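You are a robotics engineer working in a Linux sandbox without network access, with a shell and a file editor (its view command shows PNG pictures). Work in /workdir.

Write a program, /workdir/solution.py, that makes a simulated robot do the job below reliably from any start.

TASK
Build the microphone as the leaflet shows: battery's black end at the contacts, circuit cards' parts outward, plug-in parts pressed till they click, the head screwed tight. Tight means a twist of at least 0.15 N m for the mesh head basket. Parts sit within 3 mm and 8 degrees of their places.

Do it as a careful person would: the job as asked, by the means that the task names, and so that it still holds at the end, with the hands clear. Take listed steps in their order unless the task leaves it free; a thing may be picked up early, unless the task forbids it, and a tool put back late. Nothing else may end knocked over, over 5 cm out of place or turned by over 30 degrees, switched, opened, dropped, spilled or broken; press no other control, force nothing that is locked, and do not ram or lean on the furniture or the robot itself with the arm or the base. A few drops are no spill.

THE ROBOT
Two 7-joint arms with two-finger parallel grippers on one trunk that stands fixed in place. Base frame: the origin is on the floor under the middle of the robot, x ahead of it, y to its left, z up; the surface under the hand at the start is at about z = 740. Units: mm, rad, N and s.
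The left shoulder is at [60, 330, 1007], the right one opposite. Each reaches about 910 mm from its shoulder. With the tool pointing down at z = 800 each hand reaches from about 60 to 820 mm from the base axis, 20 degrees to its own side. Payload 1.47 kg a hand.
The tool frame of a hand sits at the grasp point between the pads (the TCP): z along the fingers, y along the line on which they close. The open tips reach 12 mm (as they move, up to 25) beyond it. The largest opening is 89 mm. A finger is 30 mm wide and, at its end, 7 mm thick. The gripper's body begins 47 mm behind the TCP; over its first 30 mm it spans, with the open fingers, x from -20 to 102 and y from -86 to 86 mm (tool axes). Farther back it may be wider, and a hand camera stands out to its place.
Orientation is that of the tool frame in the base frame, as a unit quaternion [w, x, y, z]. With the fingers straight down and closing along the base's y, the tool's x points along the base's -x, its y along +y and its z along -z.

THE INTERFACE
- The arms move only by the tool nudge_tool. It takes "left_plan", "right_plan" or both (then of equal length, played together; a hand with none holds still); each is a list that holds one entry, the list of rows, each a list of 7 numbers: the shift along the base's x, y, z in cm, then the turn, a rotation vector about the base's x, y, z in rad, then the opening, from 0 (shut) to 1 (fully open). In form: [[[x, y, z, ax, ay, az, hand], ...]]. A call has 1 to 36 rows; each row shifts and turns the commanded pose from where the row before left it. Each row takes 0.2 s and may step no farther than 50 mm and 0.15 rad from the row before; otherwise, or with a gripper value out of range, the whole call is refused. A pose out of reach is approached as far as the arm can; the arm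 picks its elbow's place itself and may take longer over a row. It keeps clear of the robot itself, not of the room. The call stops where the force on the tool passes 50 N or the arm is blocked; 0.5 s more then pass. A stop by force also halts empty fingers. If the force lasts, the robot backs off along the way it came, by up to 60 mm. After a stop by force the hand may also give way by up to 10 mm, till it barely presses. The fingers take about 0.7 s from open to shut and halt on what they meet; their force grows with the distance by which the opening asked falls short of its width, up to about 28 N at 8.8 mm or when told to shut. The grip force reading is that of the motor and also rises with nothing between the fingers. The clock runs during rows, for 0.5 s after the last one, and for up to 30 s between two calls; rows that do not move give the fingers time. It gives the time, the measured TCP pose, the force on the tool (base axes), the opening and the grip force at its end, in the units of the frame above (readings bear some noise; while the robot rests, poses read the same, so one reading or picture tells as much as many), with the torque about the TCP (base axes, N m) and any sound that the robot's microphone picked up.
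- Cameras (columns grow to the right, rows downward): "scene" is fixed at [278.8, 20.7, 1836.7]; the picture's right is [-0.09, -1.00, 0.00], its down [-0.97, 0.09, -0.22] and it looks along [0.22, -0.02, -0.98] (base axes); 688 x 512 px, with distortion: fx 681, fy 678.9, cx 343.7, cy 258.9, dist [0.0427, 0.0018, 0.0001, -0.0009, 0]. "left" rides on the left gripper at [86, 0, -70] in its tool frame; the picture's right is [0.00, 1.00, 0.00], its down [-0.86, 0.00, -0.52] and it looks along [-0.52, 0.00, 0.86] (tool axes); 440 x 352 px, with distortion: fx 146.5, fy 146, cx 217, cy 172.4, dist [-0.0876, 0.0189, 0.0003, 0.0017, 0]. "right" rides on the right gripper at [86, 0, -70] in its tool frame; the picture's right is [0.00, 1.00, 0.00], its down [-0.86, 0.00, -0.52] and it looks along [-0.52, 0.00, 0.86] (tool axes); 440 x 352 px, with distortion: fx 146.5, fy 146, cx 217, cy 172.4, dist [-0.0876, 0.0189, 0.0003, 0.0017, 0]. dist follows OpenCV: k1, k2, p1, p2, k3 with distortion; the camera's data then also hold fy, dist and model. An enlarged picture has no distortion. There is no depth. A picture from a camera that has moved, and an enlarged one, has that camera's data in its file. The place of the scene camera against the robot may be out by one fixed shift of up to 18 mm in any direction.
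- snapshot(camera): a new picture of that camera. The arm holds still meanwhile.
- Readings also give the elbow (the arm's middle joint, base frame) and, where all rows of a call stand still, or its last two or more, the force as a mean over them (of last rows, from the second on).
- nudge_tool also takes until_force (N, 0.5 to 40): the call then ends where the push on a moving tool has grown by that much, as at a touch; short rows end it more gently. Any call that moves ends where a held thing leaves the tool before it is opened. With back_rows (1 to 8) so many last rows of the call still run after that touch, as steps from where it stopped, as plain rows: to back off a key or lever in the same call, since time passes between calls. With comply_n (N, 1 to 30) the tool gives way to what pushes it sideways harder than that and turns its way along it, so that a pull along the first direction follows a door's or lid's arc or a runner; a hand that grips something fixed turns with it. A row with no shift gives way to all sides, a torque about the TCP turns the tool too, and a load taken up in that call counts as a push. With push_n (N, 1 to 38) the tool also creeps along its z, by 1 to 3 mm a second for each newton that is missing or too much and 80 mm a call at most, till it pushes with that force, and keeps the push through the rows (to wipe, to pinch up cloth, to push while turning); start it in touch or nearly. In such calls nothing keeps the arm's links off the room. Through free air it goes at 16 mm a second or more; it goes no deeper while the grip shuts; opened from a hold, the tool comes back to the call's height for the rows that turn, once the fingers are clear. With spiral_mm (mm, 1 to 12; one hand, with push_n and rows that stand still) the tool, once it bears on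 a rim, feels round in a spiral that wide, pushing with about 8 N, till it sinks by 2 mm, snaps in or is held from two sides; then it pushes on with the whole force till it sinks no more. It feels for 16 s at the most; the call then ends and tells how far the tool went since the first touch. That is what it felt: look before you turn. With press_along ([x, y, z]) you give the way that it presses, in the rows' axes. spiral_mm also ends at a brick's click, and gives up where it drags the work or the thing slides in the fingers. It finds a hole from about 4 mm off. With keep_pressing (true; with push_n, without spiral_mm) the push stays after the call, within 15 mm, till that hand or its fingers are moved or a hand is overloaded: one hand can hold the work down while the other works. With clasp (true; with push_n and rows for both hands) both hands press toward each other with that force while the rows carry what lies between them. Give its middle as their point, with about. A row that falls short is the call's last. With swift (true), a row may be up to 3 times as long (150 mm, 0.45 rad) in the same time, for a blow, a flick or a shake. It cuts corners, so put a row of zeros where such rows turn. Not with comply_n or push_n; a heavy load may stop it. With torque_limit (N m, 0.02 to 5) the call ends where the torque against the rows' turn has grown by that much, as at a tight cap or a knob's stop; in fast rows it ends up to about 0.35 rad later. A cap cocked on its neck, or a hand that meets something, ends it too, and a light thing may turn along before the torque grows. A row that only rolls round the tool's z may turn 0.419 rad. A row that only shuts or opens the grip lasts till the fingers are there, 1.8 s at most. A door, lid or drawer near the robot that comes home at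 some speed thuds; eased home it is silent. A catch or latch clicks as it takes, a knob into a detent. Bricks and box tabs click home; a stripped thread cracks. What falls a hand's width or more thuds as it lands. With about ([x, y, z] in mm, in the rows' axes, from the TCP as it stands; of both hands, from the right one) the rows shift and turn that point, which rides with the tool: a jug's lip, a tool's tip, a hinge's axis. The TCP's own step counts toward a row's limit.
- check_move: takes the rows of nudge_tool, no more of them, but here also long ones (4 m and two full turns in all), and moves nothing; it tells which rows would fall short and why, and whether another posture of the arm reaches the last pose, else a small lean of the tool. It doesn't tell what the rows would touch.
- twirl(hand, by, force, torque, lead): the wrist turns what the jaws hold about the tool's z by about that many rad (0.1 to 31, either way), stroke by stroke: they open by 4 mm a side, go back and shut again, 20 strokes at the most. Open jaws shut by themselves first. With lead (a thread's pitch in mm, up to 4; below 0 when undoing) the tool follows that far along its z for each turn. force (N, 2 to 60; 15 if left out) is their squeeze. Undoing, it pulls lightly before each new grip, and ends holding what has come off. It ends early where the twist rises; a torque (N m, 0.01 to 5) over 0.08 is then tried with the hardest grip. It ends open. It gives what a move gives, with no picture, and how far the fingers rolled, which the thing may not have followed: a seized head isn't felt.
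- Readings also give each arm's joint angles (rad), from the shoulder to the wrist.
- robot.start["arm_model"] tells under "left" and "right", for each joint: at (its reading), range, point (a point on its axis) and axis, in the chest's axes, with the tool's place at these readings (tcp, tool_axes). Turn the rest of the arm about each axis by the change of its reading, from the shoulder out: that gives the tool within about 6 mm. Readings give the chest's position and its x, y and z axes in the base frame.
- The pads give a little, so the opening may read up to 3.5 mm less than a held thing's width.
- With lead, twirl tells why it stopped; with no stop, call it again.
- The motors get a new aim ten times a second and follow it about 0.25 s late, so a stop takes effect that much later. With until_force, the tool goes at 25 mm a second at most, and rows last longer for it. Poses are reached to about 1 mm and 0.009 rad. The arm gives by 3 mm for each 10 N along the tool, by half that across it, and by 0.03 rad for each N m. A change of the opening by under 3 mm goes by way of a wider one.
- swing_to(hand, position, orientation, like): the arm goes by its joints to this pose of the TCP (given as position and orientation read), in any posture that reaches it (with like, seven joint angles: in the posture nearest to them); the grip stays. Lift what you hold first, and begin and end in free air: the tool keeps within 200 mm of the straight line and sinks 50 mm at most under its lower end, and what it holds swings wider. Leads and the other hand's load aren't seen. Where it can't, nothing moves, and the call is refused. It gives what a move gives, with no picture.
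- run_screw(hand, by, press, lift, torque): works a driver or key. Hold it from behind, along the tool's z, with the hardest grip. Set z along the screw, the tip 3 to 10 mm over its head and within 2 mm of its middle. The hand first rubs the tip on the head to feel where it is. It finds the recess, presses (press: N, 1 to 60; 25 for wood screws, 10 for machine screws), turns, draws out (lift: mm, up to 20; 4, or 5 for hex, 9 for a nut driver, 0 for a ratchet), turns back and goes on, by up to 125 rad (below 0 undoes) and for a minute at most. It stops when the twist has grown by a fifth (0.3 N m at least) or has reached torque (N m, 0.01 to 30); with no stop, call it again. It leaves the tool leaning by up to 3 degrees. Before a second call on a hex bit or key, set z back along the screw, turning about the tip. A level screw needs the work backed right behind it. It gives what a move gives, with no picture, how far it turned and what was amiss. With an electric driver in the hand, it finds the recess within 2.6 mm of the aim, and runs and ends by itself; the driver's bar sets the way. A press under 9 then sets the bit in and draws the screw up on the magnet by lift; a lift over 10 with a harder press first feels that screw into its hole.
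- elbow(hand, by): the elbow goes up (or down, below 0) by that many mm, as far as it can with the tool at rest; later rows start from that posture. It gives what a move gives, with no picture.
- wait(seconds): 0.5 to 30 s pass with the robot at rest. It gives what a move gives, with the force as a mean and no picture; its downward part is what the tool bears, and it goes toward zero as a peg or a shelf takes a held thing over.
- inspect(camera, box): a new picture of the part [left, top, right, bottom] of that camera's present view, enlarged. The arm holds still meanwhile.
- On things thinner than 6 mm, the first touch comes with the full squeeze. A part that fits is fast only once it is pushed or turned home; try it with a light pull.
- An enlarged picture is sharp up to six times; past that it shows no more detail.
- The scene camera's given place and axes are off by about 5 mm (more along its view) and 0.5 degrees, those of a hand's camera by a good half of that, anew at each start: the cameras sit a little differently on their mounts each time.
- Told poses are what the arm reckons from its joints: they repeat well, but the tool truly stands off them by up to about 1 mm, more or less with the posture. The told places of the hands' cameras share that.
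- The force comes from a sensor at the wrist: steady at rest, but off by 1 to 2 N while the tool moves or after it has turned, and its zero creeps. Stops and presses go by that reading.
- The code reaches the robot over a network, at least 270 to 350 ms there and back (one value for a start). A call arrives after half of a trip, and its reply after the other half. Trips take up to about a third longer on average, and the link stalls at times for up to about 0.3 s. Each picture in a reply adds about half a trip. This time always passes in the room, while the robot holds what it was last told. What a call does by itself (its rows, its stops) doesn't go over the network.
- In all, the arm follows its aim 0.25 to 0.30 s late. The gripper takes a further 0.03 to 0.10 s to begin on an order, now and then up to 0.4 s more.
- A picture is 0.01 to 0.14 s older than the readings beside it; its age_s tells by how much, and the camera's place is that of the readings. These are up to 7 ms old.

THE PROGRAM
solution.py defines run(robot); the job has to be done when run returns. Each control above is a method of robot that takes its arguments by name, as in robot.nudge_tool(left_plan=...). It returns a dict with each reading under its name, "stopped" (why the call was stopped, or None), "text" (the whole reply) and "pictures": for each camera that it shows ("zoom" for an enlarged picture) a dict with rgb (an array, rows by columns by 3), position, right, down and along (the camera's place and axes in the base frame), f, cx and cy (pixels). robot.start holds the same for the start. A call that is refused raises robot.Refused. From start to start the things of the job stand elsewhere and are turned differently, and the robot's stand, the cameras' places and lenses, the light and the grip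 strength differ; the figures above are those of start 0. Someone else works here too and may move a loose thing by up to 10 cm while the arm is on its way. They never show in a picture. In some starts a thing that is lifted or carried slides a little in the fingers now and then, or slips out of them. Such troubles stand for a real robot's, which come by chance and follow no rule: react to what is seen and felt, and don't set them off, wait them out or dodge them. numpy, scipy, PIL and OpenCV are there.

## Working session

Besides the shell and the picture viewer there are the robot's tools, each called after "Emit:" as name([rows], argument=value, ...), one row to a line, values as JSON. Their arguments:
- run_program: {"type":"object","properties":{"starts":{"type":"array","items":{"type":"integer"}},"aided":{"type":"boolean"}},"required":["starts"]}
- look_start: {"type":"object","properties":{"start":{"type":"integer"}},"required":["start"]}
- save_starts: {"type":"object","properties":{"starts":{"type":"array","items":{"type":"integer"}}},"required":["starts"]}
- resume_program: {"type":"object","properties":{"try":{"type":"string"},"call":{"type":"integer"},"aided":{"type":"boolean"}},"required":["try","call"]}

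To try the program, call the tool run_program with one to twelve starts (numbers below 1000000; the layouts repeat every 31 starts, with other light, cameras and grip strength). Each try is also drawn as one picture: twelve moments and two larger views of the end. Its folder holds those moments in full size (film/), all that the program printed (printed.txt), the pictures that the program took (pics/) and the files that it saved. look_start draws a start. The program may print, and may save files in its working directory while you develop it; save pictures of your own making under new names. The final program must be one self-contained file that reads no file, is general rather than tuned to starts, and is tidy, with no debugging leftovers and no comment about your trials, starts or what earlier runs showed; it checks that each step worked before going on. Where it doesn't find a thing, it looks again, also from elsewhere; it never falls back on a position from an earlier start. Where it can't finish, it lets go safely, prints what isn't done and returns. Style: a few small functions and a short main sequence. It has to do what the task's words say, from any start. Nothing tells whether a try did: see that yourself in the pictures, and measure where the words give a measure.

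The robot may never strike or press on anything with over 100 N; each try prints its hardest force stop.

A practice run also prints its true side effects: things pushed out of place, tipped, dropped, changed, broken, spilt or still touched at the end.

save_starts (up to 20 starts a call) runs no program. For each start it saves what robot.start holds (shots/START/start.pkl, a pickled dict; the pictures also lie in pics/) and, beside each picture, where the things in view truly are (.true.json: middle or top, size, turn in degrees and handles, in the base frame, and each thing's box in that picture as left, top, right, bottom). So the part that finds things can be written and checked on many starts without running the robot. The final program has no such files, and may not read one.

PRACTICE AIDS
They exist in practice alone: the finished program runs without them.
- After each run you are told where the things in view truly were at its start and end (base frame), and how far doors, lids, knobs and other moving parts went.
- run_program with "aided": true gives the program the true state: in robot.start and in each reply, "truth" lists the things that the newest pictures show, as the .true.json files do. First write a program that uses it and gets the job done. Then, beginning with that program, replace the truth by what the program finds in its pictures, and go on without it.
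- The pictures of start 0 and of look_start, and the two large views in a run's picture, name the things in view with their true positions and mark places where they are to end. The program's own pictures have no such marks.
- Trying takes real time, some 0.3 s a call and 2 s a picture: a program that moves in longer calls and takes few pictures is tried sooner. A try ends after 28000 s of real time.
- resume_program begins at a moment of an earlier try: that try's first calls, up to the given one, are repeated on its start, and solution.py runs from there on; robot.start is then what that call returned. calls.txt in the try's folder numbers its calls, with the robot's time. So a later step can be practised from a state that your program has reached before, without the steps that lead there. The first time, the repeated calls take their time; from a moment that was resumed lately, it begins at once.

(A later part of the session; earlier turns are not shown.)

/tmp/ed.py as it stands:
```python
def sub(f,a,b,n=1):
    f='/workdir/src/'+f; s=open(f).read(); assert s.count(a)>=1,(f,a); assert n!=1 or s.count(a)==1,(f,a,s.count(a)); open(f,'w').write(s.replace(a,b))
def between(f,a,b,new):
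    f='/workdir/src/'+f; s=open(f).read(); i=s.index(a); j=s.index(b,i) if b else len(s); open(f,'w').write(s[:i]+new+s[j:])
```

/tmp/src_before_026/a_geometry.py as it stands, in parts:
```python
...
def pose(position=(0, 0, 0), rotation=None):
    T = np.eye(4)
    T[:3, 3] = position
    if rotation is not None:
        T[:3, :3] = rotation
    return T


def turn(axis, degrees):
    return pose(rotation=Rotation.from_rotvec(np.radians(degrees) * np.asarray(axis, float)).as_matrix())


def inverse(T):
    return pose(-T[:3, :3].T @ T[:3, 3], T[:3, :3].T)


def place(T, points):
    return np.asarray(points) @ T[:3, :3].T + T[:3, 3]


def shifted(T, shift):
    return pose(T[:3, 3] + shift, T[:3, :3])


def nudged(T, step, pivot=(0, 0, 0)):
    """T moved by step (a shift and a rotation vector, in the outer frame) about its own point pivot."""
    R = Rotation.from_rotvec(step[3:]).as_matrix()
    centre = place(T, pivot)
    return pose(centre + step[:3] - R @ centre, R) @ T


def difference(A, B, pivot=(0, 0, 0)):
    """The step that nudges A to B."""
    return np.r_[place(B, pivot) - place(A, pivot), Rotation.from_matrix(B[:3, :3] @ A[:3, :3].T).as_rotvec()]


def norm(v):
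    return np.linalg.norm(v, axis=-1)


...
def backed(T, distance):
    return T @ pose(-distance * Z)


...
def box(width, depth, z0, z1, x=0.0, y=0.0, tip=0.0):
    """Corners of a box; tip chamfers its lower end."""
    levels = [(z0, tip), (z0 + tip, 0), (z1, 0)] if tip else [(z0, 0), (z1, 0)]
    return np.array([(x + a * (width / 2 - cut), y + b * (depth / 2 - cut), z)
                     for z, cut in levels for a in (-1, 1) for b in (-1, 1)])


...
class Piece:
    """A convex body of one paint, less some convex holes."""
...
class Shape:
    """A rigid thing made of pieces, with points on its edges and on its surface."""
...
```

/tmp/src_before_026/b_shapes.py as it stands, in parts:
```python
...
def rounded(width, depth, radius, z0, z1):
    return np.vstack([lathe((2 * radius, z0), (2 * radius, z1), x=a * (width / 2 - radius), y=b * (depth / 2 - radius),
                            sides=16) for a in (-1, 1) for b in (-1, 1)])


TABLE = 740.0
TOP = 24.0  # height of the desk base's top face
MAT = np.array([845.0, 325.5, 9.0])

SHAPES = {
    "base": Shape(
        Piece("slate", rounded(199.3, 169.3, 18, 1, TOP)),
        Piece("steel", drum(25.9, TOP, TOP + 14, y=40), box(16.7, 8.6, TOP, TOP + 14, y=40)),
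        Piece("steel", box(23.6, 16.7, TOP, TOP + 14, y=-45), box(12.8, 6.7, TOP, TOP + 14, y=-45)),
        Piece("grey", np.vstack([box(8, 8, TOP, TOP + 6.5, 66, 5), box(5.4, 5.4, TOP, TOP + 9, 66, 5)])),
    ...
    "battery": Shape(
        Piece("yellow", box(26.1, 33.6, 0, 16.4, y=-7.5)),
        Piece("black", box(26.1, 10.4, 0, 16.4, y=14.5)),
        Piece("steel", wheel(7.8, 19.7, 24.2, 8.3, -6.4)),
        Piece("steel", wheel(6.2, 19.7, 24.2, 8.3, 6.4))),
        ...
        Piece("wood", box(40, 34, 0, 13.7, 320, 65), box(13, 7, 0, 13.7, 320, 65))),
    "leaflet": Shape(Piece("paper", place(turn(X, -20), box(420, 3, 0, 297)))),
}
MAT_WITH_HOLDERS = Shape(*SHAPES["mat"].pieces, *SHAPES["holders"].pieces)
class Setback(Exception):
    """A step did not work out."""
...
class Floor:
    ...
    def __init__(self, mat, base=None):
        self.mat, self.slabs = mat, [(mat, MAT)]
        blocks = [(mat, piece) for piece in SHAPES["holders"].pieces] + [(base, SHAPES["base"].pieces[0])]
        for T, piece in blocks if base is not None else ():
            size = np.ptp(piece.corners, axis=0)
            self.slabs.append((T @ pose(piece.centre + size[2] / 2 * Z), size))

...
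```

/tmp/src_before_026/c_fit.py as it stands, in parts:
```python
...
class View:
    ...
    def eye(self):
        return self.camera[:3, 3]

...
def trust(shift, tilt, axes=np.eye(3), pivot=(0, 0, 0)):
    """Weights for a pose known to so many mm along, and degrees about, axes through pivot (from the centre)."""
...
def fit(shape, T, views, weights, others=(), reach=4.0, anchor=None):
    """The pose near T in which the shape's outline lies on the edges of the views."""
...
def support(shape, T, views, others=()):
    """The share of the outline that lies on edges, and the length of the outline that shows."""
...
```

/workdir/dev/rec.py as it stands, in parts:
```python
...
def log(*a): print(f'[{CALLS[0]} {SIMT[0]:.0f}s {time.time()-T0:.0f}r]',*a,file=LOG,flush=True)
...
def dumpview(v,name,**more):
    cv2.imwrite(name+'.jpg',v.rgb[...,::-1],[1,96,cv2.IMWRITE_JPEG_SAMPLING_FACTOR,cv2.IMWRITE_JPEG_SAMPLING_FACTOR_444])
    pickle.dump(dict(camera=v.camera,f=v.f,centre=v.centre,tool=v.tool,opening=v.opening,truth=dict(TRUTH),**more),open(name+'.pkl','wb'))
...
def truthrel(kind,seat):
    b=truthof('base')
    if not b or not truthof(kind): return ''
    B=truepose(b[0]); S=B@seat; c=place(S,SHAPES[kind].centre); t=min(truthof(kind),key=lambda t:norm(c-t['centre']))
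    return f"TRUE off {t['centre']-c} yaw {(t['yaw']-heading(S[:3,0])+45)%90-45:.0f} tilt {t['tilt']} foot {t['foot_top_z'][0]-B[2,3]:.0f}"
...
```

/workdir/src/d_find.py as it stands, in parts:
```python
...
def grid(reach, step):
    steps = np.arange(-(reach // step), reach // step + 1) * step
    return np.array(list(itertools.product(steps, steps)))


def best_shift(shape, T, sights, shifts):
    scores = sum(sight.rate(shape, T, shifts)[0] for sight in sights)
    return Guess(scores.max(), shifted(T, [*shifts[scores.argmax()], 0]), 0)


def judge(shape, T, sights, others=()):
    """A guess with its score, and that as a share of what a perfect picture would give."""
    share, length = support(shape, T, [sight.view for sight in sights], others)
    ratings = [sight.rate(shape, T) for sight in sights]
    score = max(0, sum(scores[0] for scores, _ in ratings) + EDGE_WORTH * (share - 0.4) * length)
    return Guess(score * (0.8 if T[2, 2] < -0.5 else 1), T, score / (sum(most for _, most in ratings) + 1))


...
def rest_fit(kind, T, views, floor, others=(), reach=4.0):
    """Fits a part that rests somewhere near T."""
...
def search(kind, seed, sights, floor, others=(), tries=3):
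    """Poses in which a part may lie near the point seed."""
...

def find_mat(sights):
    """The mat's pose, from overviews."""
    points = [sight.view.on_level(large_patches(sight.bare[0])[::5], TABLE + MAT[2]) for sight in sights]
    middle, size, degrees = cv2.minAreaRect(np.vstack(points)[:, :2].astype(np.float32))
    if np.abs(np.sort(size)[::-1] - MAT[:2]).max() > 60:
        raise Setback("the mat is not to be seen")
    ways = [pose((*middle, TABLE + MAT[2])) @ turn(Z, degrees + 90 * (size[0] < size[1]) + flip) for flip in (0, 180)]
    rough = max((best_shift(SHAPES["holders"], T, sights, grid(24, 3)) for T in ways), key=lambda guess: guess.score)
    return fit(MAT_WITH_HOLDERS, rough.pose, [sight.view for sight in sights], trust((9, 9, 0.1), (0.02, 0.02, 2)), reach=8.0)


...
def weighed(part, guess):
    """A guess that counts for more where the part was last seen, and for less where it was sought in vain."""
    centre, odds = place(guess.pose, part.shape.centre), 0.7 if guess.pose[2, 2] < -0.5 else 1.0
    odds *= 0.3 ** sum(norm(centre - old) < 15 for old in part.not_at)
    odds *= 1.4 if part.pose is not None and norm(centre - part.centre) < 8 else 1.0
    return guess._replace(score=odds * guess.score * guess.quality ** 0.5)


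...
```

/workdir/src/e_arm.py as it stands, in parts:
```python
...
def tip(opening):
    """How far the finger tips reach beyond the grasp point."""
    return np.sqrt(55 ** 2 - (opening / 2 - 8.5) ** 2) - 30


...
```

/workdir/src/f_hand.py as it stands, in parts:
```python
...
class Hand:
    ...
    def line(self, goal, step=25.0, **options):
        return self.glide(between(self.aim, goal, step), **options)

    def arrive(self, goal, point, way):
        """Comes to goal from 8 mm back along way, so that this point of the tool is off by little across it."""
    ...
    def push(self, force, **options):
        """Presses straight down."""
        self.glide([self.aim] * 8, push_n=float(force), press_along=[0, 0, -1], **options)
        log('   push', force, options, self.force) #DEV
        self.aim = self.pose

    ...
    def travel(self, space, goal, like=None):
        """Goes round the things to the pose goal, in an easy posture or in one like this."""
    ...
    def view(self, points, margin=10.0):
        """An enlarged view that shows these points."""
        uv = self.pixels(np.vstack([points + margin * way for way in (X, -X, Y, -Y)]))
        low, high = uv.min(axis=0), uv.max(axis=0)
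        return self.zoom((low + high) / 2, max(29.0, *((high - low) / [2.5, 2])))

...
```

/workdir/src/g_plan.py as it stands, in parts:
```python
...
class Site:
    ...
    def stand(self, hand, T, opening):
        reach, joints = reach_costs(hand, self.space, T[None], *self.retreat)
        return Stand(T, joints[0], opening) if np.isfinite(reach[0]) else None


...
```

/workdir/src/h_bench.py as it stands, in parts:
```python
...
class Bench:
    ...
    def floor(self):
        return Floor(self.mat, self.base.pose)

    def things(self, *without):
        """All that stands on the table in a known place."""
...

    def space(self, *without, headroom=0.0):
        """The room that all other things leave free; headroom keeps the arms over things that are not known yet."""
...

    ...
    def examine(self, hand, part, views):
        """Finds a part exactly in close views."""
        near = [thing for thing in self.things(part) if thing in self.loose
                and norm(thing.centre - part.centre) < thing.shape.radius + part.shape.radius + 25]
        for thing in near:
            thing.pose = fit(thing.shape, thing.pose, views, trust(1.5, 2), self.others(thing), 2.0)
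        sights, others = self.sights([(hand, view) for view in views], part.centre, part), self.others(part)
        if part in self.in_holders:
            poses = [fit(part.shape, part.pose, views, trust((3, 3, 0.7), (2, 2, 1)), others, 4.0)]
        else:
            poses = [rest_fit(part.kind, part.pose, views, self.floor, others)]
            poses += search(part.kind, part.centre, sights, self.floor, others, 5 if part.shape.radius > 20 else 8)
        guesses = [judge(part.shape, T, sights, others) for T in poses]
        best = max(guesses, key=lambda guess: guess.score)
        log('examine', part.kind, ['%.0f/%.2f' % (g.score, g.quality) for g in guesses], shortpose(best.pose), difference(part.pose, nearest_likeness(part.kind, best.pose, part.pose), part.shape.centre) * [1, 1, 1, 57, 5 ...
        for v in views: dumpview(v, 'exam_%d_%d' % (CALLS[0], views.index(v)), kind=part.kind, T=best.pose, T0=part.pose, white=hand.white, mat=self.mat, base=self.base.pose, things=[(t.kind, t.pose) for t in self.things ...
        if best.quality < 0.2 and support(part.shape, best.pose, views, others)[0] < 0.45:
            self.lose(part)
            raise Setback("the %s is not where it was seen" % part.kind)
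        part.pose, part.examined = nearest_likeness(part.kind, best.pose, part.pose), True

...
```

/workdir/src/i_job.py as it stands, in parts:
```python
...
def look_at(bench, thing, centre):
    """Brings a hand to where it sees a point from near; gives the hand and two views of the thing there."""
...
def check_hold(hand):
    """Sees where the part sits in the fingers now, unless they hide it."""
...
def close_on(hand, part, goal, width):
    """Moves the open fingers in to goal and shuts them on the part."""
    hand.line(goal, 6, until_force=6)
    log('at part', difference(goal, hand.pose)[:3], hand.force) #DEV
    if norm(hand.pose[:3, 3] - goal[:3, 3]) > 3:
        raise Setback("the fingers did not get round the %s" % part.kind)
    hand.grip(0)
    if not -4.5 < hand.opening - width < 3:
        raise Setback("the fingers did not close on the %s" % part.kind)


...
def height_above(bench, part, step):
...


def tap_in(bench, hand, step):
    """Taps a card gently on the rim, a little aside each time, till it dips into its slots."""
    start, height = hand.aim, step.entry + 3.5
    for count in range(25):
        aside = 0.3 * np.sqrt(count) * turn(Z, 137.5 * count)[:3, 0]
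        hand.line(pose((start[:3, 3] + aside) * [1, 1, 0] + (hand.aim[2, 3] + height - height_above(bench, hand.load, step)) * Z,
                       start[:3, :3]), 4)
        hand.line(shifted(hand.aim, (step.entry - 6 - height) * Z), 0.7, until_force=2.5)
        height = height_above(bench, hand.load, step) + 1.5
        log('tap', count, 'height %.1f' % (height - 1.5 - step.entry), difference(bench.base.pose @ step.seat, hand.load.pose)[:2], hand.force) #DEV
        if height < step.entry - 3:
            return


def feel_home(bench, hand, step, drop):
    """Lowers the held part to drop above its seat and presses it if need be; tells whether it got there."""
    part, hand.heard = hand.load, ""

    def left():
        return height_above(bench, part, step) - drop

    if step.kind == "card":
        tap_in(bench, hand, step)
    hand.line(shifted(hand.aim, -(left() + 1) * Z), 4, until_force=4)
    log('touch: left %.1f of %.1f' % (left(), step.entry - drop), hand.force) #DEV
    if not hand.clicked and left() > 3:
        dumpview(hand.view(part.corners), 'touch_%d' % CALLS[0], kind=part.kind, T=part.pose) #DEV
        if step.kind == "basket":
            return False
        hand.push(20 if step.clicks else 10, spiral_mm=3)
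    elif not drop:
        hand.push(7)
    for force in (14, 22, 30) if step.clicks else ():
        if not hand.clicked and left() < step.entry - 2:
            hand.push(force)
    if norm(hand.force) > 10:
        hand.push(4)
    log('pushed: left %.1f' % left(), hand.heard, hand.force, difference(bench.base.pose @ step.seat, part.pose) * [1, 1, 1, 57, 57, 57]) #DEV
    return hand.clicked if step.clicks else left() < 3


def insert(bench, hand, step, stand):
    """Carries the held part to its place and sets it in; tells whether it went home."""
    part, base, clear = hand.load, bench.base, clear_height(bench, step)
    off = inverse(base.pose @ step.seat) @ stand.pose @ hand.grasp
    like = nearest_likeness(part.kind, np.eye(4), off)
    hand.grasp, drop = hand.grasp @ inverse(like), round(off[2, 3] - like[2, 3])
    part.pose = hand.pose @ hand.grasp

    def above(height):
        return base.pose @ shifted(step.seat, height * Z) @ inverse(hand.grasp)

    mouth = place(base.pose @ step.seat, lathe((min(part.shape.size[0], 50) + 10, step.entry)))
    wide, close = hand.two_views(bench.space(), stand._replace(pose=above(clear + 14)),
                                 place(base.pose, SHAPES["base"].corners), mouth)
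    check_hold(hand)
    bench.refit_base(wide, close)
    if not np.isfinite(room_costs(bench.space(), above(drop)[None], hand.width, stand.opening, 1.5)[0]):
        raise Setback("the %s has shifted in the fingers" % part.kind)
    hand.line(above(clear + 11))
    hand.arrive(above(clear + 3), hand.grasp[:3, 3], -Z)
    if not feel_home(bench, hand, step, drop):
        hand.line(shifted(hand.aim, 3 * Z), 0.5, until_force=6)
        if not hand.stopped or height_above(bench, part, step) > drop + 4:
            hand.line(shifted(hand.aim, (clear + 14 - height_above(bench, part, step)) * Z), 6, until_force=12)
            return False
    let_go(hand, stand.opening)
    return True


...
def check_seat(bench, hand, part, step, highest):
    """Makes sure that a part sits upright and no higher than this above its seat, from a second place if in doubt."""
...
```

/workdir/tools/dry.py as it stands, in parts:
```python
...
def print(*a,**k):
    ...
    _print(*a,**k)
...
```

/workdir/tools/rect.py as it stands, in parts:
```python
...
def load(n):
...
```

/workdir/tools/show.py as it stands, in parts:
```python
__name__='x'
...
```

```bash
cd /workdir; cat > tools/touch.py <<'EOF'
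import re,sys,glob,collections
# touch.py GLOB... : per part, how far from home the first touch came and where pressing ended
R=collections.defaultdict(list)
for g in sys.argv[1:]:
  for f in sorted(glob.glob(f'/workdir/runs/{g}/log.txt')):
    k=None; taps=0
    for l in open(f):
        m=re.search(r'===== (?:relay )?([a-z ]+?) (left|right) ',l)
        if m: k=m[1]
        if re.search(r'\] tap \d',l): taps+=1
        m=re.search(r'touch: left (\S+) of',l)
        if m: t=float(m[1])
        m=re.search(r'pushed: left (\S+) (\w*)',l)
        if m: R[k].append(f"{'%dt '%taps if taps else ''}{t:.0f}>{float(m[1]):.0f}{m[2][:1]}"); taps=0
        if 'SETBACK' in l and re.search('go in|clicked|sit in',l): R[k][-1]+='!'
for k,v in R.items(): print(k,':',', '.join(v))
EOF
python3 tools/touch.py '024*' '025*' '027*'
```

```text
battery : -1>-1, -2>-2, -2>-2, 5>-1, -1>-1, 9>-1, -1>-1, 7>1, 7>-5, -1>-1, 6>0!, 7>2, 7>-6, 7>-3, 6>0
rubber ring : 1>1, 0>0, 2>2, 2>2, 0>0, 15>2, -0>-0, 0>0, -0>-0, 1>1, 1>1, 15>2, 1>1, 0>0
mute cap : 2>2s, 2>1s, 2>1s, 2>1s, 2>1s, 2>0s, 3>1s, 2>1s, 1>0s, 2>1s, 7>-0s, 2>0s, 2>1s
gain knob : 10>0s, -1>-1s, -0>-0s, 0>-1s, 1>1s, 0>0s, -1>-1s, 1>1s, 10>-1s, 1>1s, -0>-0s
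battery cover : 0>0s, 11>11!, 12>12!, 11>-0s, 1>-0s, 11>-1s, 13>0s, 0>0s, 2>-0s, 0>-1s, 12>-2!, 6>1s, 13>-3s, 11>-1s
frame : -0>-2s, 10>1s, 1>-1s, 2>0s, 3>1s, 2>1s, 1>0s, 1>-1s, 2>1s, 9>-1s
card : 44>-7, 44>42!, 43>-9, 43>-7, -2>-2, 15>-4, -2>-2, -2>-2!, -1>-1, 46>-4, -1>-1, 42>-12, 1t -1>-1, 7t -2>-2, 1t 9>-8, 2t -1>-1, 4t -0>-0, 3t -2>-2, 2t -2>-2, 1t -1>-1
tube : -1>-1, 0>0, 0>-2, 0>-0, 2>0, -0>-0, -0>-0, -1>-1
deck : 1>1s, 2>1s, 3>1s, 3>2s, 2>1s, 1>0s, 7>1s, 7>-1s
saddle : 2>2s, 1>1s, 0>0s, 2>2s, 1>1s, 10>2s, 6>0s, 2>2s
capsule : 2>2s, 1>1s, 0>0s, 6>0s, 6>0s, 7>2!, 6>0s, 0>0s, -1>-1s
brass ring : -1>-1, -1>-1, -0>-0, 1>1, -0>-0, -1>-1, 0>0, 0>0
basket : -0>-0, -0>-0!!!, -2>-2, -0>-0, -1>-1, 0>0, 2>2
pop filter : -0>-0s, 13>13!, 13>12!, 12>12!, 1>1s, 0>0s, 0>0s, 11>1s, 0>-0s
```

```bash
cd /workdir; export OMP_NUM_THREADS=1 OPENBLAS_NUM_THREADS=1; python3 tools/show.py 027_start13 hold_126:T:T1 touch_133 seat_138 seat_229; ls runs/027_start13 | grep -E "touch|seat_1" | tr '\n' ' '; grep -E "refit base|calib" runs/027_start13/log.txt | cut -c1-200 | head -8
```

```text
seat_1010.jpg seat_1010.pkl seat_138.jpg seat_138.pkl seat_144.jpg seat_144.pkl touch_133.jpg touch_133.pkl touch_218.jpg touch_218.pkl touch_312.jpg touch_312.pkl touch_364.jpg touch_364.pkl touch_516.jpg touch_516.pkl touch_581.jpg touch_581.pkl touch_793.jpg touch_793.pkl touch_828.jpg touch_828.pkl touch_850.jpg touch_850.pkl [43 58s 65r] calib left holders 4 (628.9,-159.9,747.9) yaw -90.1 z(0.005,-0.001,1.00) [ 0.14 -0.89 -3.39 -0.14  0.23  0.07]
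[50 84s 84r] calib right base 4 (732.0,-149.6,746.8) yaw -177.9 z(0.026,0.000,1.00) [-0.7   1.35  1.49  0.28  0.1  -0.33]
[126 212s 374r] refit base [0.67 0.65] [-0.01 -0.45 -0.4   0.17  0.16  0.06] [-0.12 -0.28  0.12] (731.8,-150.3,746.5) yaw -177.8 z(0.029,-0.002,1.00)
[185 368s 644r] refit base [0.69 0.76] [-2.26 -0.19  0.18 -0.1  -0.26 -0.21] [-0.2  -0.25 -0.44] (729.0,-149.9,746.1) yaw -178.1 z(0.025,-0.000,1.00)
[212 424s 704r] refit base [0.76 0.82] [ 0.87  0.1  -0.13 -0.04 -0.06 -0.16] [0.44 0.12 0.57] (730.3,-149.7,746.6) yaw -178.2 z(0.024,0.000,1.00)
[246 488s 765r] refit base [0.68 0.82] [ 0.13  1.46  0.35 -0.13  0.01  0.23] [ 0.15 -0.69  0.02] (729.6,-150.3,746.3) yaw -178.1 z(0.023,0.000,1.00)
[275 530s 799r] refit base [0.68 0.8 ] [-0.37  0.14 -0.64  0.1   0.15  0.08] [-0.63 -0.25 -0.03] (728.5,-150.1,745.5) yaw -178.1 z(0.026,-0.001,1.00)
[308 587s 850r] refit base [0.63 0.56] [ 0.57  0.08  1.    0.05 -0.1   0.03] [ 0.42 -0.   -0.08] (730.1,-149.4,746.6) yaw -178.2 z(0.024,-0.001,1.00)
```

View /workdir/view/a.png

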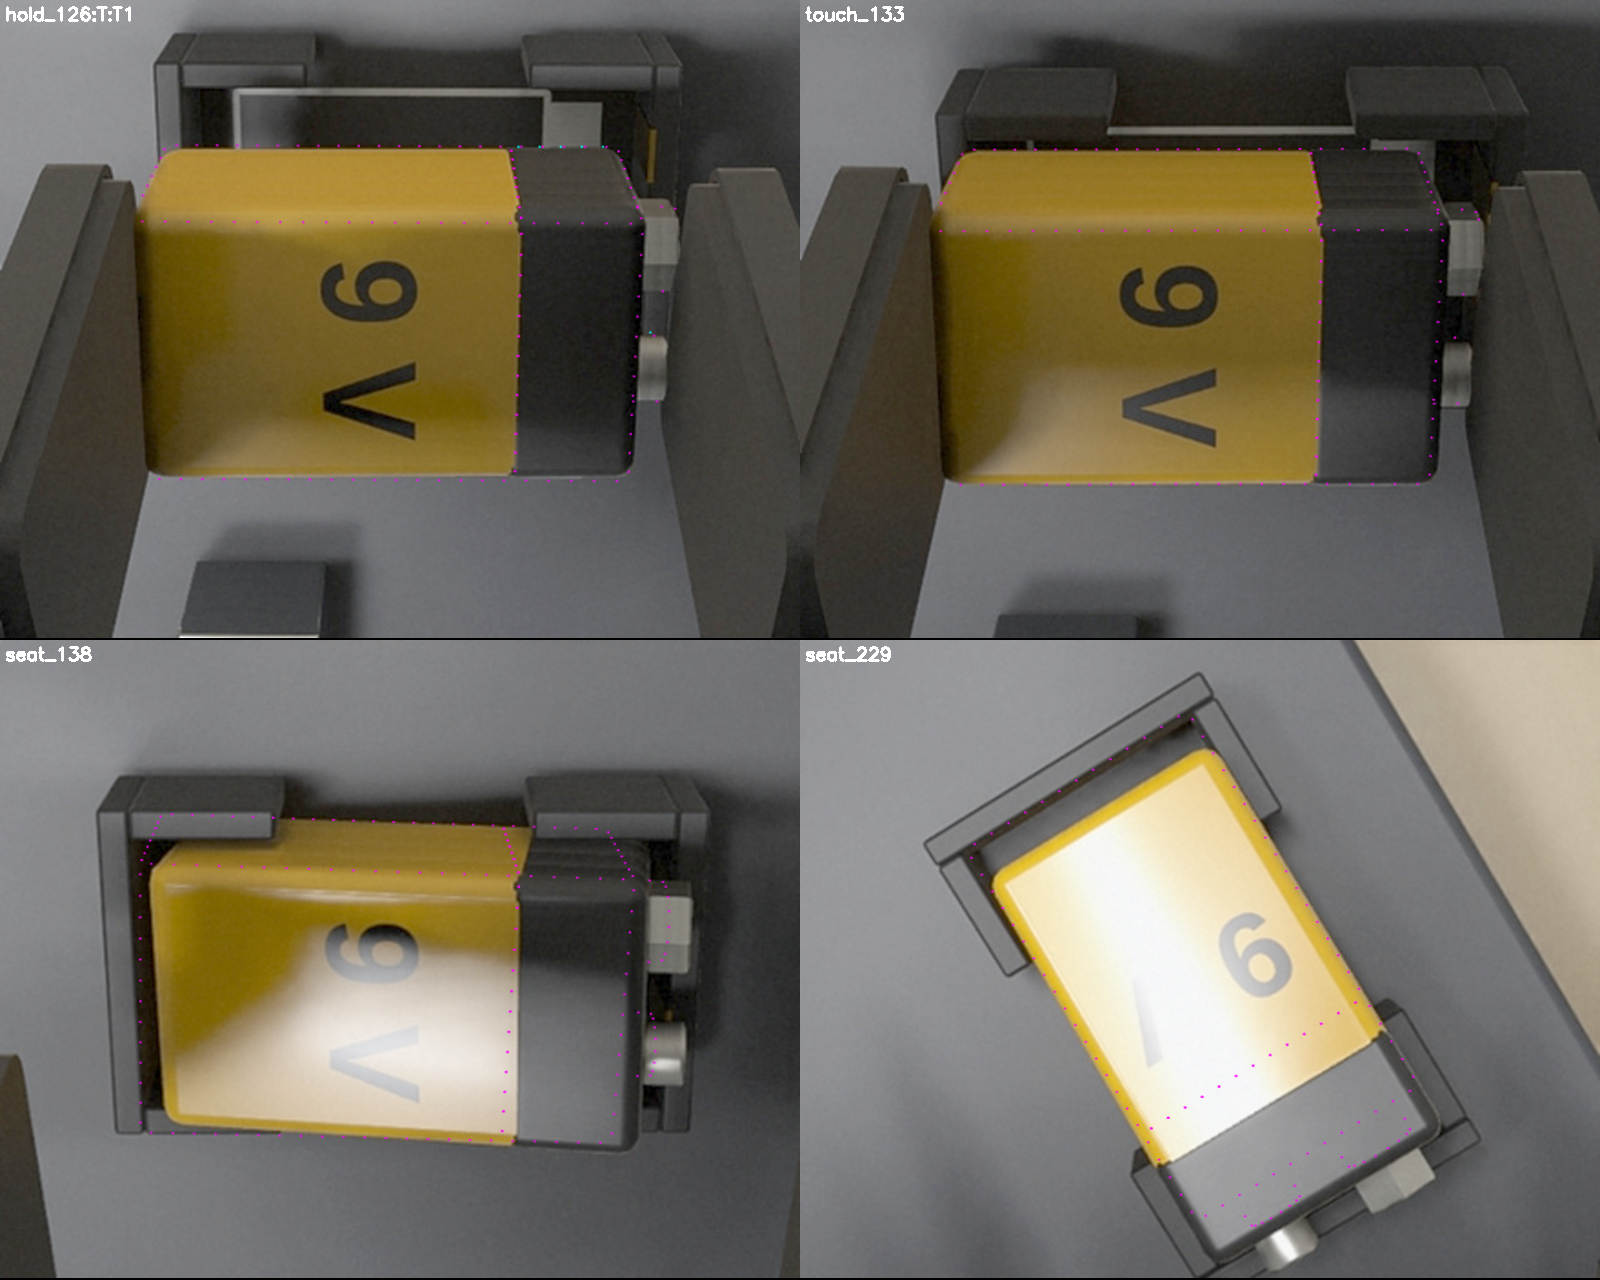

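```bash
cd /workdir; f(){ grep -E "=====|touch|pushed|SETBACK|SEAT|hold|examine|survey b.*y|survey f|set down|short|heard|left the tool|reach" | cut -c1-${1:-220} | sed -E "s/ [0-9]*s [0-9]*r\]/]/; s/(examine [a-z ]*\['[^']*', '[^']*')[^]]*\]/\1]/; s/  +/ /g"; }; grep -B6 "SETBACK the right hand did not" runs/027_start5/log.txt | f; awk '/STATE 5/{f=1} /STATE 6 /{f=0} f' runs/027_start5/log.txt | f; grep "survey battery" runs/027_start5/log.txt | cut -c1-300; python3 -c "
import json
for t in json.load(open('shots/0/pics/000_scene.true.json'))['things']:
    if 'batt' in t['name']: print(t)" | cut -c1-300
```

```text
[127] hold 0.67 0.77 48.7 [-0.12 0.06 0.1 0.08 1.23 -0.12] [-0.53 0.12 0.3 0.03 6.77 0.02]
[129] nudge_tool {} {'right hand out of reach, approached as far as the arm can': 'row 1 (row 1: the arm is stretched; short by 6.0 mm and 0.0 rad)'}
[130] nudge_tool {} {'right hand out of reach, approached as far as the arm can': 'row 1 (row 1: the arm is stretched; short by 5.0 mm and 0.0 rad)'}
[130] short [ 4.87 0.69 -7.16 0. 0. 0. ] [ 0.39 1.35 -0.64 0.39 0.59 1.32 0.24]
[130] SETBACK the right hand did not get to its place: 
[292] ===== frame left 6.8 48 [ 3.9 4.64 31.7 ] lean 120 slope 40 68
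[298] examine frame ['335/0.02', '1500/0.10'] (798.3,-35.5,766.7) yaw 89.8 z(0.989,0.003,-0.15) [ 0.78 -2.08 -9.86 -16.92 12.52 -1.79]
[298] SETBACK the frame is not where it was seen
[336] survey base 0.52 mat (630.4,-110.4,748.8) yaw -90.2 z(0.001,0.002,1.00)
[336] survey frame 0.42 (BAD e38 t17) tube 0.70 (BAD e8 t0) deck 0.57 saddle 0.66 capsule 0.53 basket 0.38
[342] examine frame ['0/0.00', '0/0.00'] (781.6,-20.1,765.9) yaw 96.8 z(0.982,0.170,-0.09) [-24.26 0.59 20.83 -2.45 2.43 -0.3 ]
[342] SETBACK the frame is not where it was seen
[372] survey base 0.58 mat (630.3,-109.7,748.8) yaw -89.9 z(0.001,0.002,1.00)
[372] survey frame 0.00 NONE tube 0.62 deck 0.00 NONE saddle 0.80 capsule 0.59 basket 0.40
[408] survey base 0.56 mat (630.8,-110.7,748.8) yaw -89.9 z(0.001,0.002,1.00)
[408] survey frame 0.55 tube 0.59 deck 0.71 saddle 0.80 capsule 0.60 basket 0.32
[408] ===== frame right 6.9 48 [ 3.46 9.51 38.66] lean 120 slope 43 68
[414] examine frame ['5930/0.40', '3680/0.21'] (804.4,-33.6,755.5) yaw -88.8 z(0.969,-0.020,0.25) [ 2.62 -0.06 -2.22 -8.35 -1.36 -2.85]
[422] hold 0.62 0.63 47.6 [ 0.69 0.19 -0.37 -0.38 0.81 0.4 ] [ 1.06 0.18 -0.72 -0.3 0.91 0.45]
[422] ===== relay frame 3.9 slope 26
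[425] hold 0.62 0.62 47.6 [ 0.15 0.01 -0.16 0.04 0.1 0.03] [ 0.3 0.01 -0.31 0.07 0.12 0.05]
[426] set down frame -0.4750467219403163 (558.4,148.0,775.4) yaw -153.3 z(0.501,-0.860,-0.10)
[428] ===== frame right 2.5 48 [-1.49 -4.1 23.84] lean 45 slope 52 68
[433] examine frame ['8106/0.53', '8103/0.53'] (557.7,148.4,773.7) yaw 27.0 z(0.497,-0.864,-0.08) [-0.85 0.21 -0.66 -0.78 -1.2 -0.33]
[440] hold 0.64 0.70 47.6 [ 0.71 -0. -0.33 0.04 -0.08 -0.22] [ 1.41 -0.01 -0.97 -0.07 -0.19 -0.32]
[449] hold 0.69 0.70 47.6 [ 0.16 -0.04 -0.2 0.1 0.1 0.08] [ 0.51 -0.05 -0.56 0.05 0.03 0.01]
[455] touch: left 8.9 of 12.0 [ 0.2 0.8 -0.9]
[457] nudge_tool {'push_n': 20.0, 'press_along': [0, 0, -1], 'spiral_mm': 3} {'stopped': 'stopped in row 8 (right hand): it sank and bears again, or is held from two sides; the com', 'the right tool went s
[457] pushed: left -1.2 snap [-0.5 1.1 0.5] [-0.06 1.42 -1.22 0.94 -0.41 0.41]
[461] SEAT frame [0.63 0.42] [-0.11 -0.04 -0.41 0.6 -0.44 0.62] TRUE off [-0.21 -0.1 1. ] yaw 2 tilt 0 foot 27
[87 96s 271r] survey battery 0.66 (BAD e3 t7) rubber ring 0.75 mute cap 0.86 gain knob 0.57 (BAD e2 t9) battery cover 0.92 frame 0.47 (BAD e7 t11) tube 0.68 deck 0.61 saddle 0.81 capsule 0.58 basket 0.41 (BAD e5 t6)
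{'name': 'nine volt battery', 'centre': [343.0, 239.0, 758.0], 'size': [26.0, 49.0, 17.0], 'yaw': -82.0, 'tilt': 0, 'foot_top_z': [749.0, 766.0], 'box': [186, 371, 210, 405]}
{'name': 'battery cover', 'centre': [308.0, 369.0, 759.0], 'size': [41.0, 64.0, 22.0], 'yaw': -52.0, 'tilt': 12, 'foot_top_z': [740.0, 777.0], 'box': [86, 394, 139, 445]}
```

```bash
cd /workdir; export OMP_NUM_THREADS=1 OPENBLAS_NUM_THREADS=1; python3 tools/show.py 027_start5 exam_298_0:T:T0 exam_298_1:T:T0 exam_414_0 exam_414_1; python3 -c "
import pickle
d=pickle.load(open('runs/027_start5/exam_298_0.pkl','rb')); print(d['truth']['microphone frame'])"
```

```text
[{'name': 'microphone frame', 'centre': [859.0, -35.0, 770.0], 'size': [48.0, 48.0, 112.0], 'yaw': 91.0, 'tilt': 75, 'foot_top_z': [729.0, 812.0]}]
```

View /workdir/view/a.png

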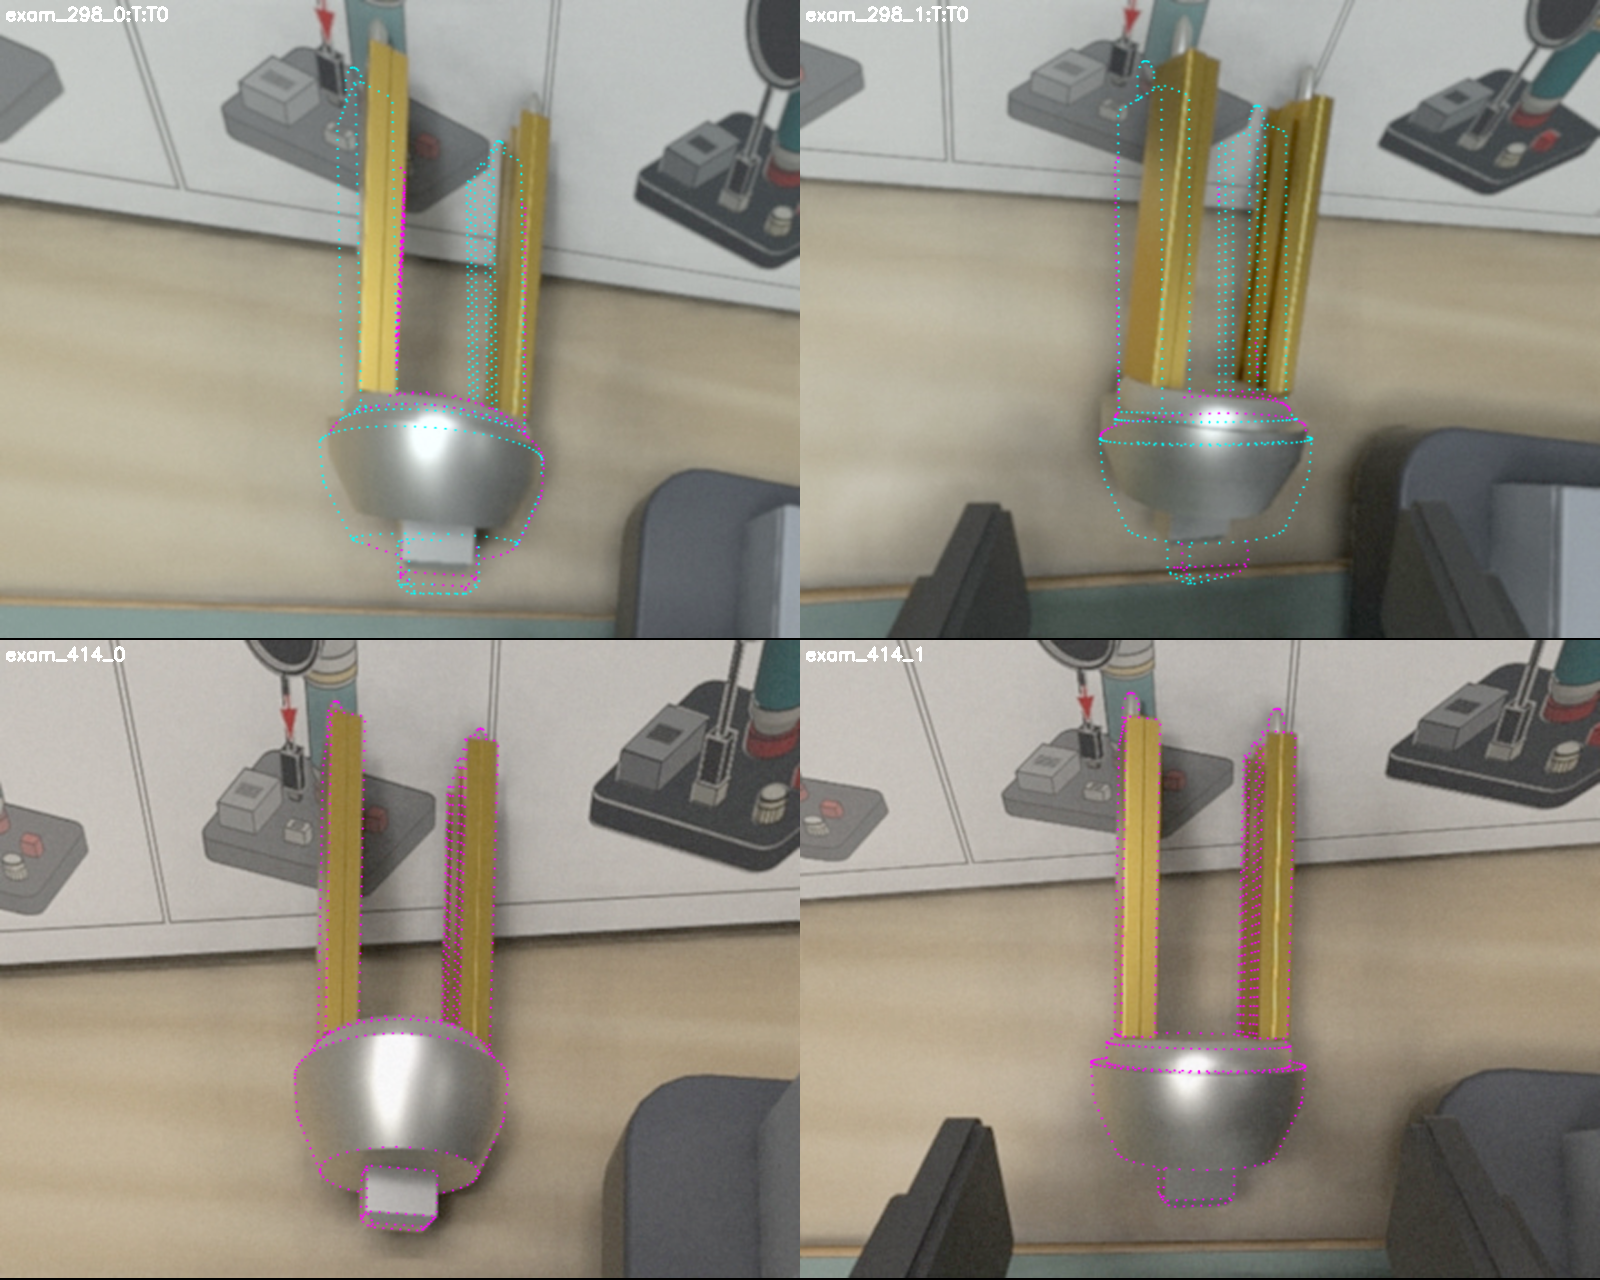

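```bash
cd /workdir; cp -r src /tmp/src_027; cat > /tmp/e2.py <<'EOF'
import sys; sys.path.insert(0,'/tmp')
from ed import *
# shapes
sub('b_shapes.py','''TABLE = 740.0
''','''def cell_block(*levels):
    """Corners of a length of the battery, from pairs of a place along it and how much narrower it is there."""
    return np.vstack([rounded(26.4 - cut, 16.9 - cut, 2.2 - cut / 2, y, y)[:, [0, 2, 1]] + 8.45 * Z for y, cut in levels])


TABLE = 740.0
''')
sub('b_shapes.py','''        Piece("yellow", box(26.1, 33.6, 0, 16.4, y=-7.5)),
        Piece("black", box(26.1, 10.4, 0, 16.4, y=14.5)),
''','''        Piece("yellow", cell_block((-24.3, 2.4), (-23.6, 0.8), (-22.2, 0), (9.3, 0))),
        Piece("black", cell_block((9.3, 0), (18.2, 0), (19.7, 1.4))),
''')
sub('b_shapes.py','''Shape(Piece("paper", place(turn(X, -20), box(420, 3, 0, 297)))),''','''Shape(Piece("paper", place(turn(X, -20), box(420, 3, 0, 297))), Piece("paper", box(420, 190, 0, 1, y=100))),''')
sub('b_shapes.py','self.mat, self.slabs = mat, [(mat, MAT)]','self.mat, self.slabs = mat, [(mat, MAT + 2 * MAT_RIM)]')
sub('b_shapes.py','MAT = np.array([845.0, 325.5, 9.0])\n','MAT = np.array([845.0, 325.5, 9.0])\nMAT_RIM = 2.3  # how far the board under the mat stands out\n')
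# finding
sub('d_find.py','''def find_mat(sights):''','''def search_propped(kind, T, sights, floor, others):
    """Poses near T in which a part leans on something."""
    shape, views, shifts = SHAPES[kind], [sight.view for sight in sights], grid(15, 2.5)
    tilts = [np.r_[0, 0, 0, radians * turn(Z, yaw)[:3, 0]] for yaw in range(0, 360, 30) for radians in (0.2, 0.4, 0.6)]
    poses = [nudged(T, tilt, shape.centre) for tilt in tilts]
    poses = [shifted(T, (floor.height(place(T, shape.corners)) - place(T, shape.corners)[:, 2]).max() * Z) for T in poses]
    rough = sorted((best_shift(shape, T, sights, shifts) for T in poses), key=lambda guess: -guess.score)
    return [fit(shape, guess.pose, views, trust(6, 8), others, 8.0) for guess in rough[:8]]


def merit(guess):
    return guess.score * guess.quality ** 0.5


def find_mat(sights):''')
sub('d_find.py','odds * guess.score * guess.quality ** 0.5','odds * merit(guess)')
between('h_bench.py','''        near = [thing for thing in self.things(part) if thing in self.loose''','''        log('examine\'''','''        level, before = trust((1.5, 1.5, 0.01), 0.002), part.pose
        self.holders.pose = fit(MAT_WITH_HOLDERS, self.mat, views, level, self.others(self.holders), 2.0)
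        for thing in self.things(part):
            if thing in self.loose and norm(thing.centre - part.centre) < thing.shape.radius + part.shape.radius + 25:
                thing.pose = fit(thing.shape, thing.pose, views, trust(1.5, 2), self.others(thing), 2.0)
        sights, others = self.sights([(hand, view) for view in views], part.centre, part), self.others(part)
        if part in self.in_holders:
            poses = [fit(part.shape, before, views, trust((3, 3, 0.7), (2, 2, 1)), others, 4.0)]
        else:
            poses = [rest_fit(part.kind, before, views, self.floor, others)]
            poses += search(part.kind, part.centre, sights, self.floor, others, 5 if part.shape.radius > 20 else 8)
        guesses = [judge(part.shape, T, sights, others) for T in poses]
        if part not in self.in_holders and support(part.shape, max(guesses, key=merit).pose, views, others)[0] < 0.55:
            guesses += [judge(part.shape, T, sights, others) for T in search_propped(part.kind, before, sights, self.floor, others)]
        best = max(guesses, key=lambda guess: merit(guess) * (1.04 if guess is guesses[0] else 1))
''')
sub('h_bench.py',"['%.0f/%.2f' % (g.score, g.quality) for g in guesses], shortpose","['%.0f/%.2f' % (g.score, g.quality) for g in (guesses[0], best)], len(guesses), 'sup %.2f' % support(part.shape, best.pose, views, others)[0], shortpose")
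sub('i_job.py','''        hand, views = look_at(bench, part, part.centre)
        bench.examine(hand, part, views)
''','''        part.examined = True
        hand, views = look_at(bench, part, part.centre)
        bench.examine(hand, part, views)
''')
sub('i_job.py','''    log('at part', difference(goal, hand.pose)[:3], hand.force) #DEV
    if norm(hand.pose[:3, 3] - goal[:3, 3]) > 3:
        raise Setback("the fingers did not get round the %s" % part.kind)
''','''    log('at part', difference(goal, hand.pose)[:3], hand.force) #DEV
    short, points = norm(hand.pose[:3, 3] - goal[:3, 3]), place(inverse(hand.pose) @ part.pose, part.shape.points)
    if short > 3:
        if short > 7 or np.all(points[np.abs(points[:, 0]) < 13, 2] > tip(width) - 6):
            raise Setback("the fingers did not get round the %s" % part.kind)
        hand.line(backed(hand.aim, 1))
''')
sub('i_job.py',"for fall in (0, 7) for swing","for fall in (-14, -7, 0, 7) for swing")
sub('i_job.py','''    hand.travel(bench.space(), shifted(stand.pose, 25 * Z), stand.joints)
    check_hold(hand)
''','''    hand.travel(bench.space(), shifted(stand.pose, 25 * Z), stand.joints)
    planned = part.pose
    check_hold(hand)
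    if norm(difference(planned, part.pose)[3:]) > 0.2:
        raise Setback("the %s has shifted in the fingers" % part.kind)
''')
between('i_job.py','def tap_in(','def insert(','''def move_to_height(bench, hand, step, height, stride, **options):
    """Moves the held part straight up or down, as the desk base stands, to this height above its seat."""
    way = (height - height_above(bench, hand.load, step)) * bench.base.pose[:3, 2]
    return hand.line(shifted(hand.aim, way), stride, **options)


def tap_in(bench, hand, step):
    """Taps the held part gently on the rim, a little aside each time, till it dips in."""
    move_to_height(bench, hand, step, step.entry + 3.5, 4, until_force=3)
    start, rim, pitch = hand.aim, -np.inf, 0.3 if step.kind == "card" else 0.45
    start_height = height_above(bench, hand.load, step)
    for count in range(1, 26):
        free = move_to_height(bench, hand, step, step.entry - 6, 0.7, until_force=2.5)
        height = height_above(bench, hand.load, step)
        rim = max(rim, height)
        log('tap', count, 'height %.1f' % (height - step.entry), difference(bench.base.pose @ step.seat, hand.load.pose)[:2], hand.force) #DEV
        if free or height < max(rim - 3, step.entry - 3.5):
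            return
        aside = pitch * np.sqrt(count) * turn(Z, 137.5 * count)[:3, 0]
        if not hand.line(shifted(start, aside + (rim + 1.5 - start_height) * Z), 2, until_force=4):
            return


def feel_home(bench, hand, step, drop):
    """Lowers the held part to drop above its seat and presses it if need be; tells whether it got there."""
    part, hand.heard = hand.load, ""

    def left():
        return height_above(bench, part, step) - drop

    if step.entry > drop:
        tap_in(bench, hand, step)
    if not hand.clicked:
        move_to_height(bench, hand, step, drop - 1, 4, until_force=4)
    log('touch: left %.1f of %.1f' % (left(), step.entry - drop), hand.force) #DEV
    if not hand.clicked and left() > 3:
        dumpview(hand.view(part.corners), 'touch_%d' % CALLS[0], kind=part.kind, T=part.pose) #DEV
        if step.kind == "basket":
            return False
        hand.push(14 if step.clicks else 10, spiral_mm=3)
    elif not drop:
        hand.push(7)
    for force in (14, 22, 30) if step.clicks else ():
        if not hand.clicked and left() < step.entry - 2:
            hand.push(force)
    if norm(hand.force) > 10:
        hand.push(4)
    log('pushed: left %.1f' % left(), hand.heard, hand.force, difference(bench.base.pose @ step.seat, part.pose) * [1, 1, 1, 57, 57, 57]) #DEV
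    return hand.clicked if step.clicks else left() < 3


''')
sub('i_job.py','''            hand.line(shifted(hand.aim, (clear + 14 - height_above(bench, part, step)) * Z), 6, until_force=12)
''','''            move_to_height(bench, hand, step, clear + 14, 6, until_force=12)
''')
sub('i_job.py',"hand.arrive(above(clear + 3), hand.grasp[:3, 3], -Z)","hand.arrive(above(clear + 3), hand.grasp[:3, 3], -base.pose[:3, 2])")
between('i_job.py','''    fits = [fit(part.shape, shifted(seat, height * Z)''','''    T = fits[np.argmax''','''    starts = [pose(height * Z) for height in range(0, step.drops[-1] + 7, 6)]
    fits = [fit(part.shape, seat @ T, views, trust((0.5, 0.5, 3), 2), others, 4.0) for T in starts]
    for yaw in range(0, 360, 90):
        tilt = np.r_[turn(Z, yaw)[:3, 1] * 3 + 0.17 * part.shape.size[:2].max() / 2 * Z, 0.17 * turn(Z, yaw)[:3, 0]]
        fits.append(fit(part.shape, seat @ nudged(np.eye(4), tilt, part.shape.centre), views, trust(3, 5), others, 4.0))
    shares = [support(part.shape, T, views, others)[0] - 0.05 * (k > 0) - 0.05 * (k >= len(starts)) for k, T in enumerate(fits)]
''')
sub('i_job.py','''    check_seat(bench, hand, part, step, 9 if step.kind == "basket" else 3)
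''','''    if not step.clicks:
        check_seat(bench, hand, part, step, 9 if step.kind == "basket" else 3)
    log('SEATED', part.kind, truthrel(part.kind, step.seat) if hand.view(part.corners) else 0) #DEV
''')
EOF
python3 /tmp/e2.py && ./build.sh dev/exp2.py; cat tools/surv.py | head -30
```

```text
exec(open('/workdir/tools/lib.py').read())
import json
KINDS={'microphone desk base':'base','rubber damping ring':'rubber ring','preamp circuit card':'card','microphone body tube':'tube','brass trim ring':'brass ring','nine volt battery':'battery','microphone frame':'frame','capsule deck':'deck','capsule saddle':'saddle','microphone capsule':'capsule','mesh head basket':'basket','battery cover':'battery cover','gain knob':'gain knob','mute button cap':'mute cap','pop filter':'pop filter'}
RUNS=[f'runs/012_start{s}' for s in [64, 65, 67, 68, 69, 71, 72, 73, 74, 75, 76, 79]]
def truth(run):
    s=int(run.split('start')[1])%31
    return json.load(open(f'/workdir/shots/{s}/pics/000_scene.true.json'))['things']
def truepose(t):
    s=SHAPES[KINDS[t['name']]]
    T=pose(t['centre'])@turn(Z,t['yaw'])
    if t['tilt']>45: T=T@turn(X,90)
    return T@pose(-s.centre)
class Q(dict):
    __getattr__=dict.__getitem__
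def truemat(tt):
    g=lambda n:[np.array(t['centre']) for t in tt if KINDS[t['name']]==n]
    far=max(g('card'),key=lambda c:c[1]); yaw=heading(g('pop filter')[0]-far)-heading(np.array([655,-36,0]))
    M=turn(Z,yaw); M[:3,3]=g('brass ring')[0]-place(M,[185,5,0]); M[2,3]=749
    return M
```

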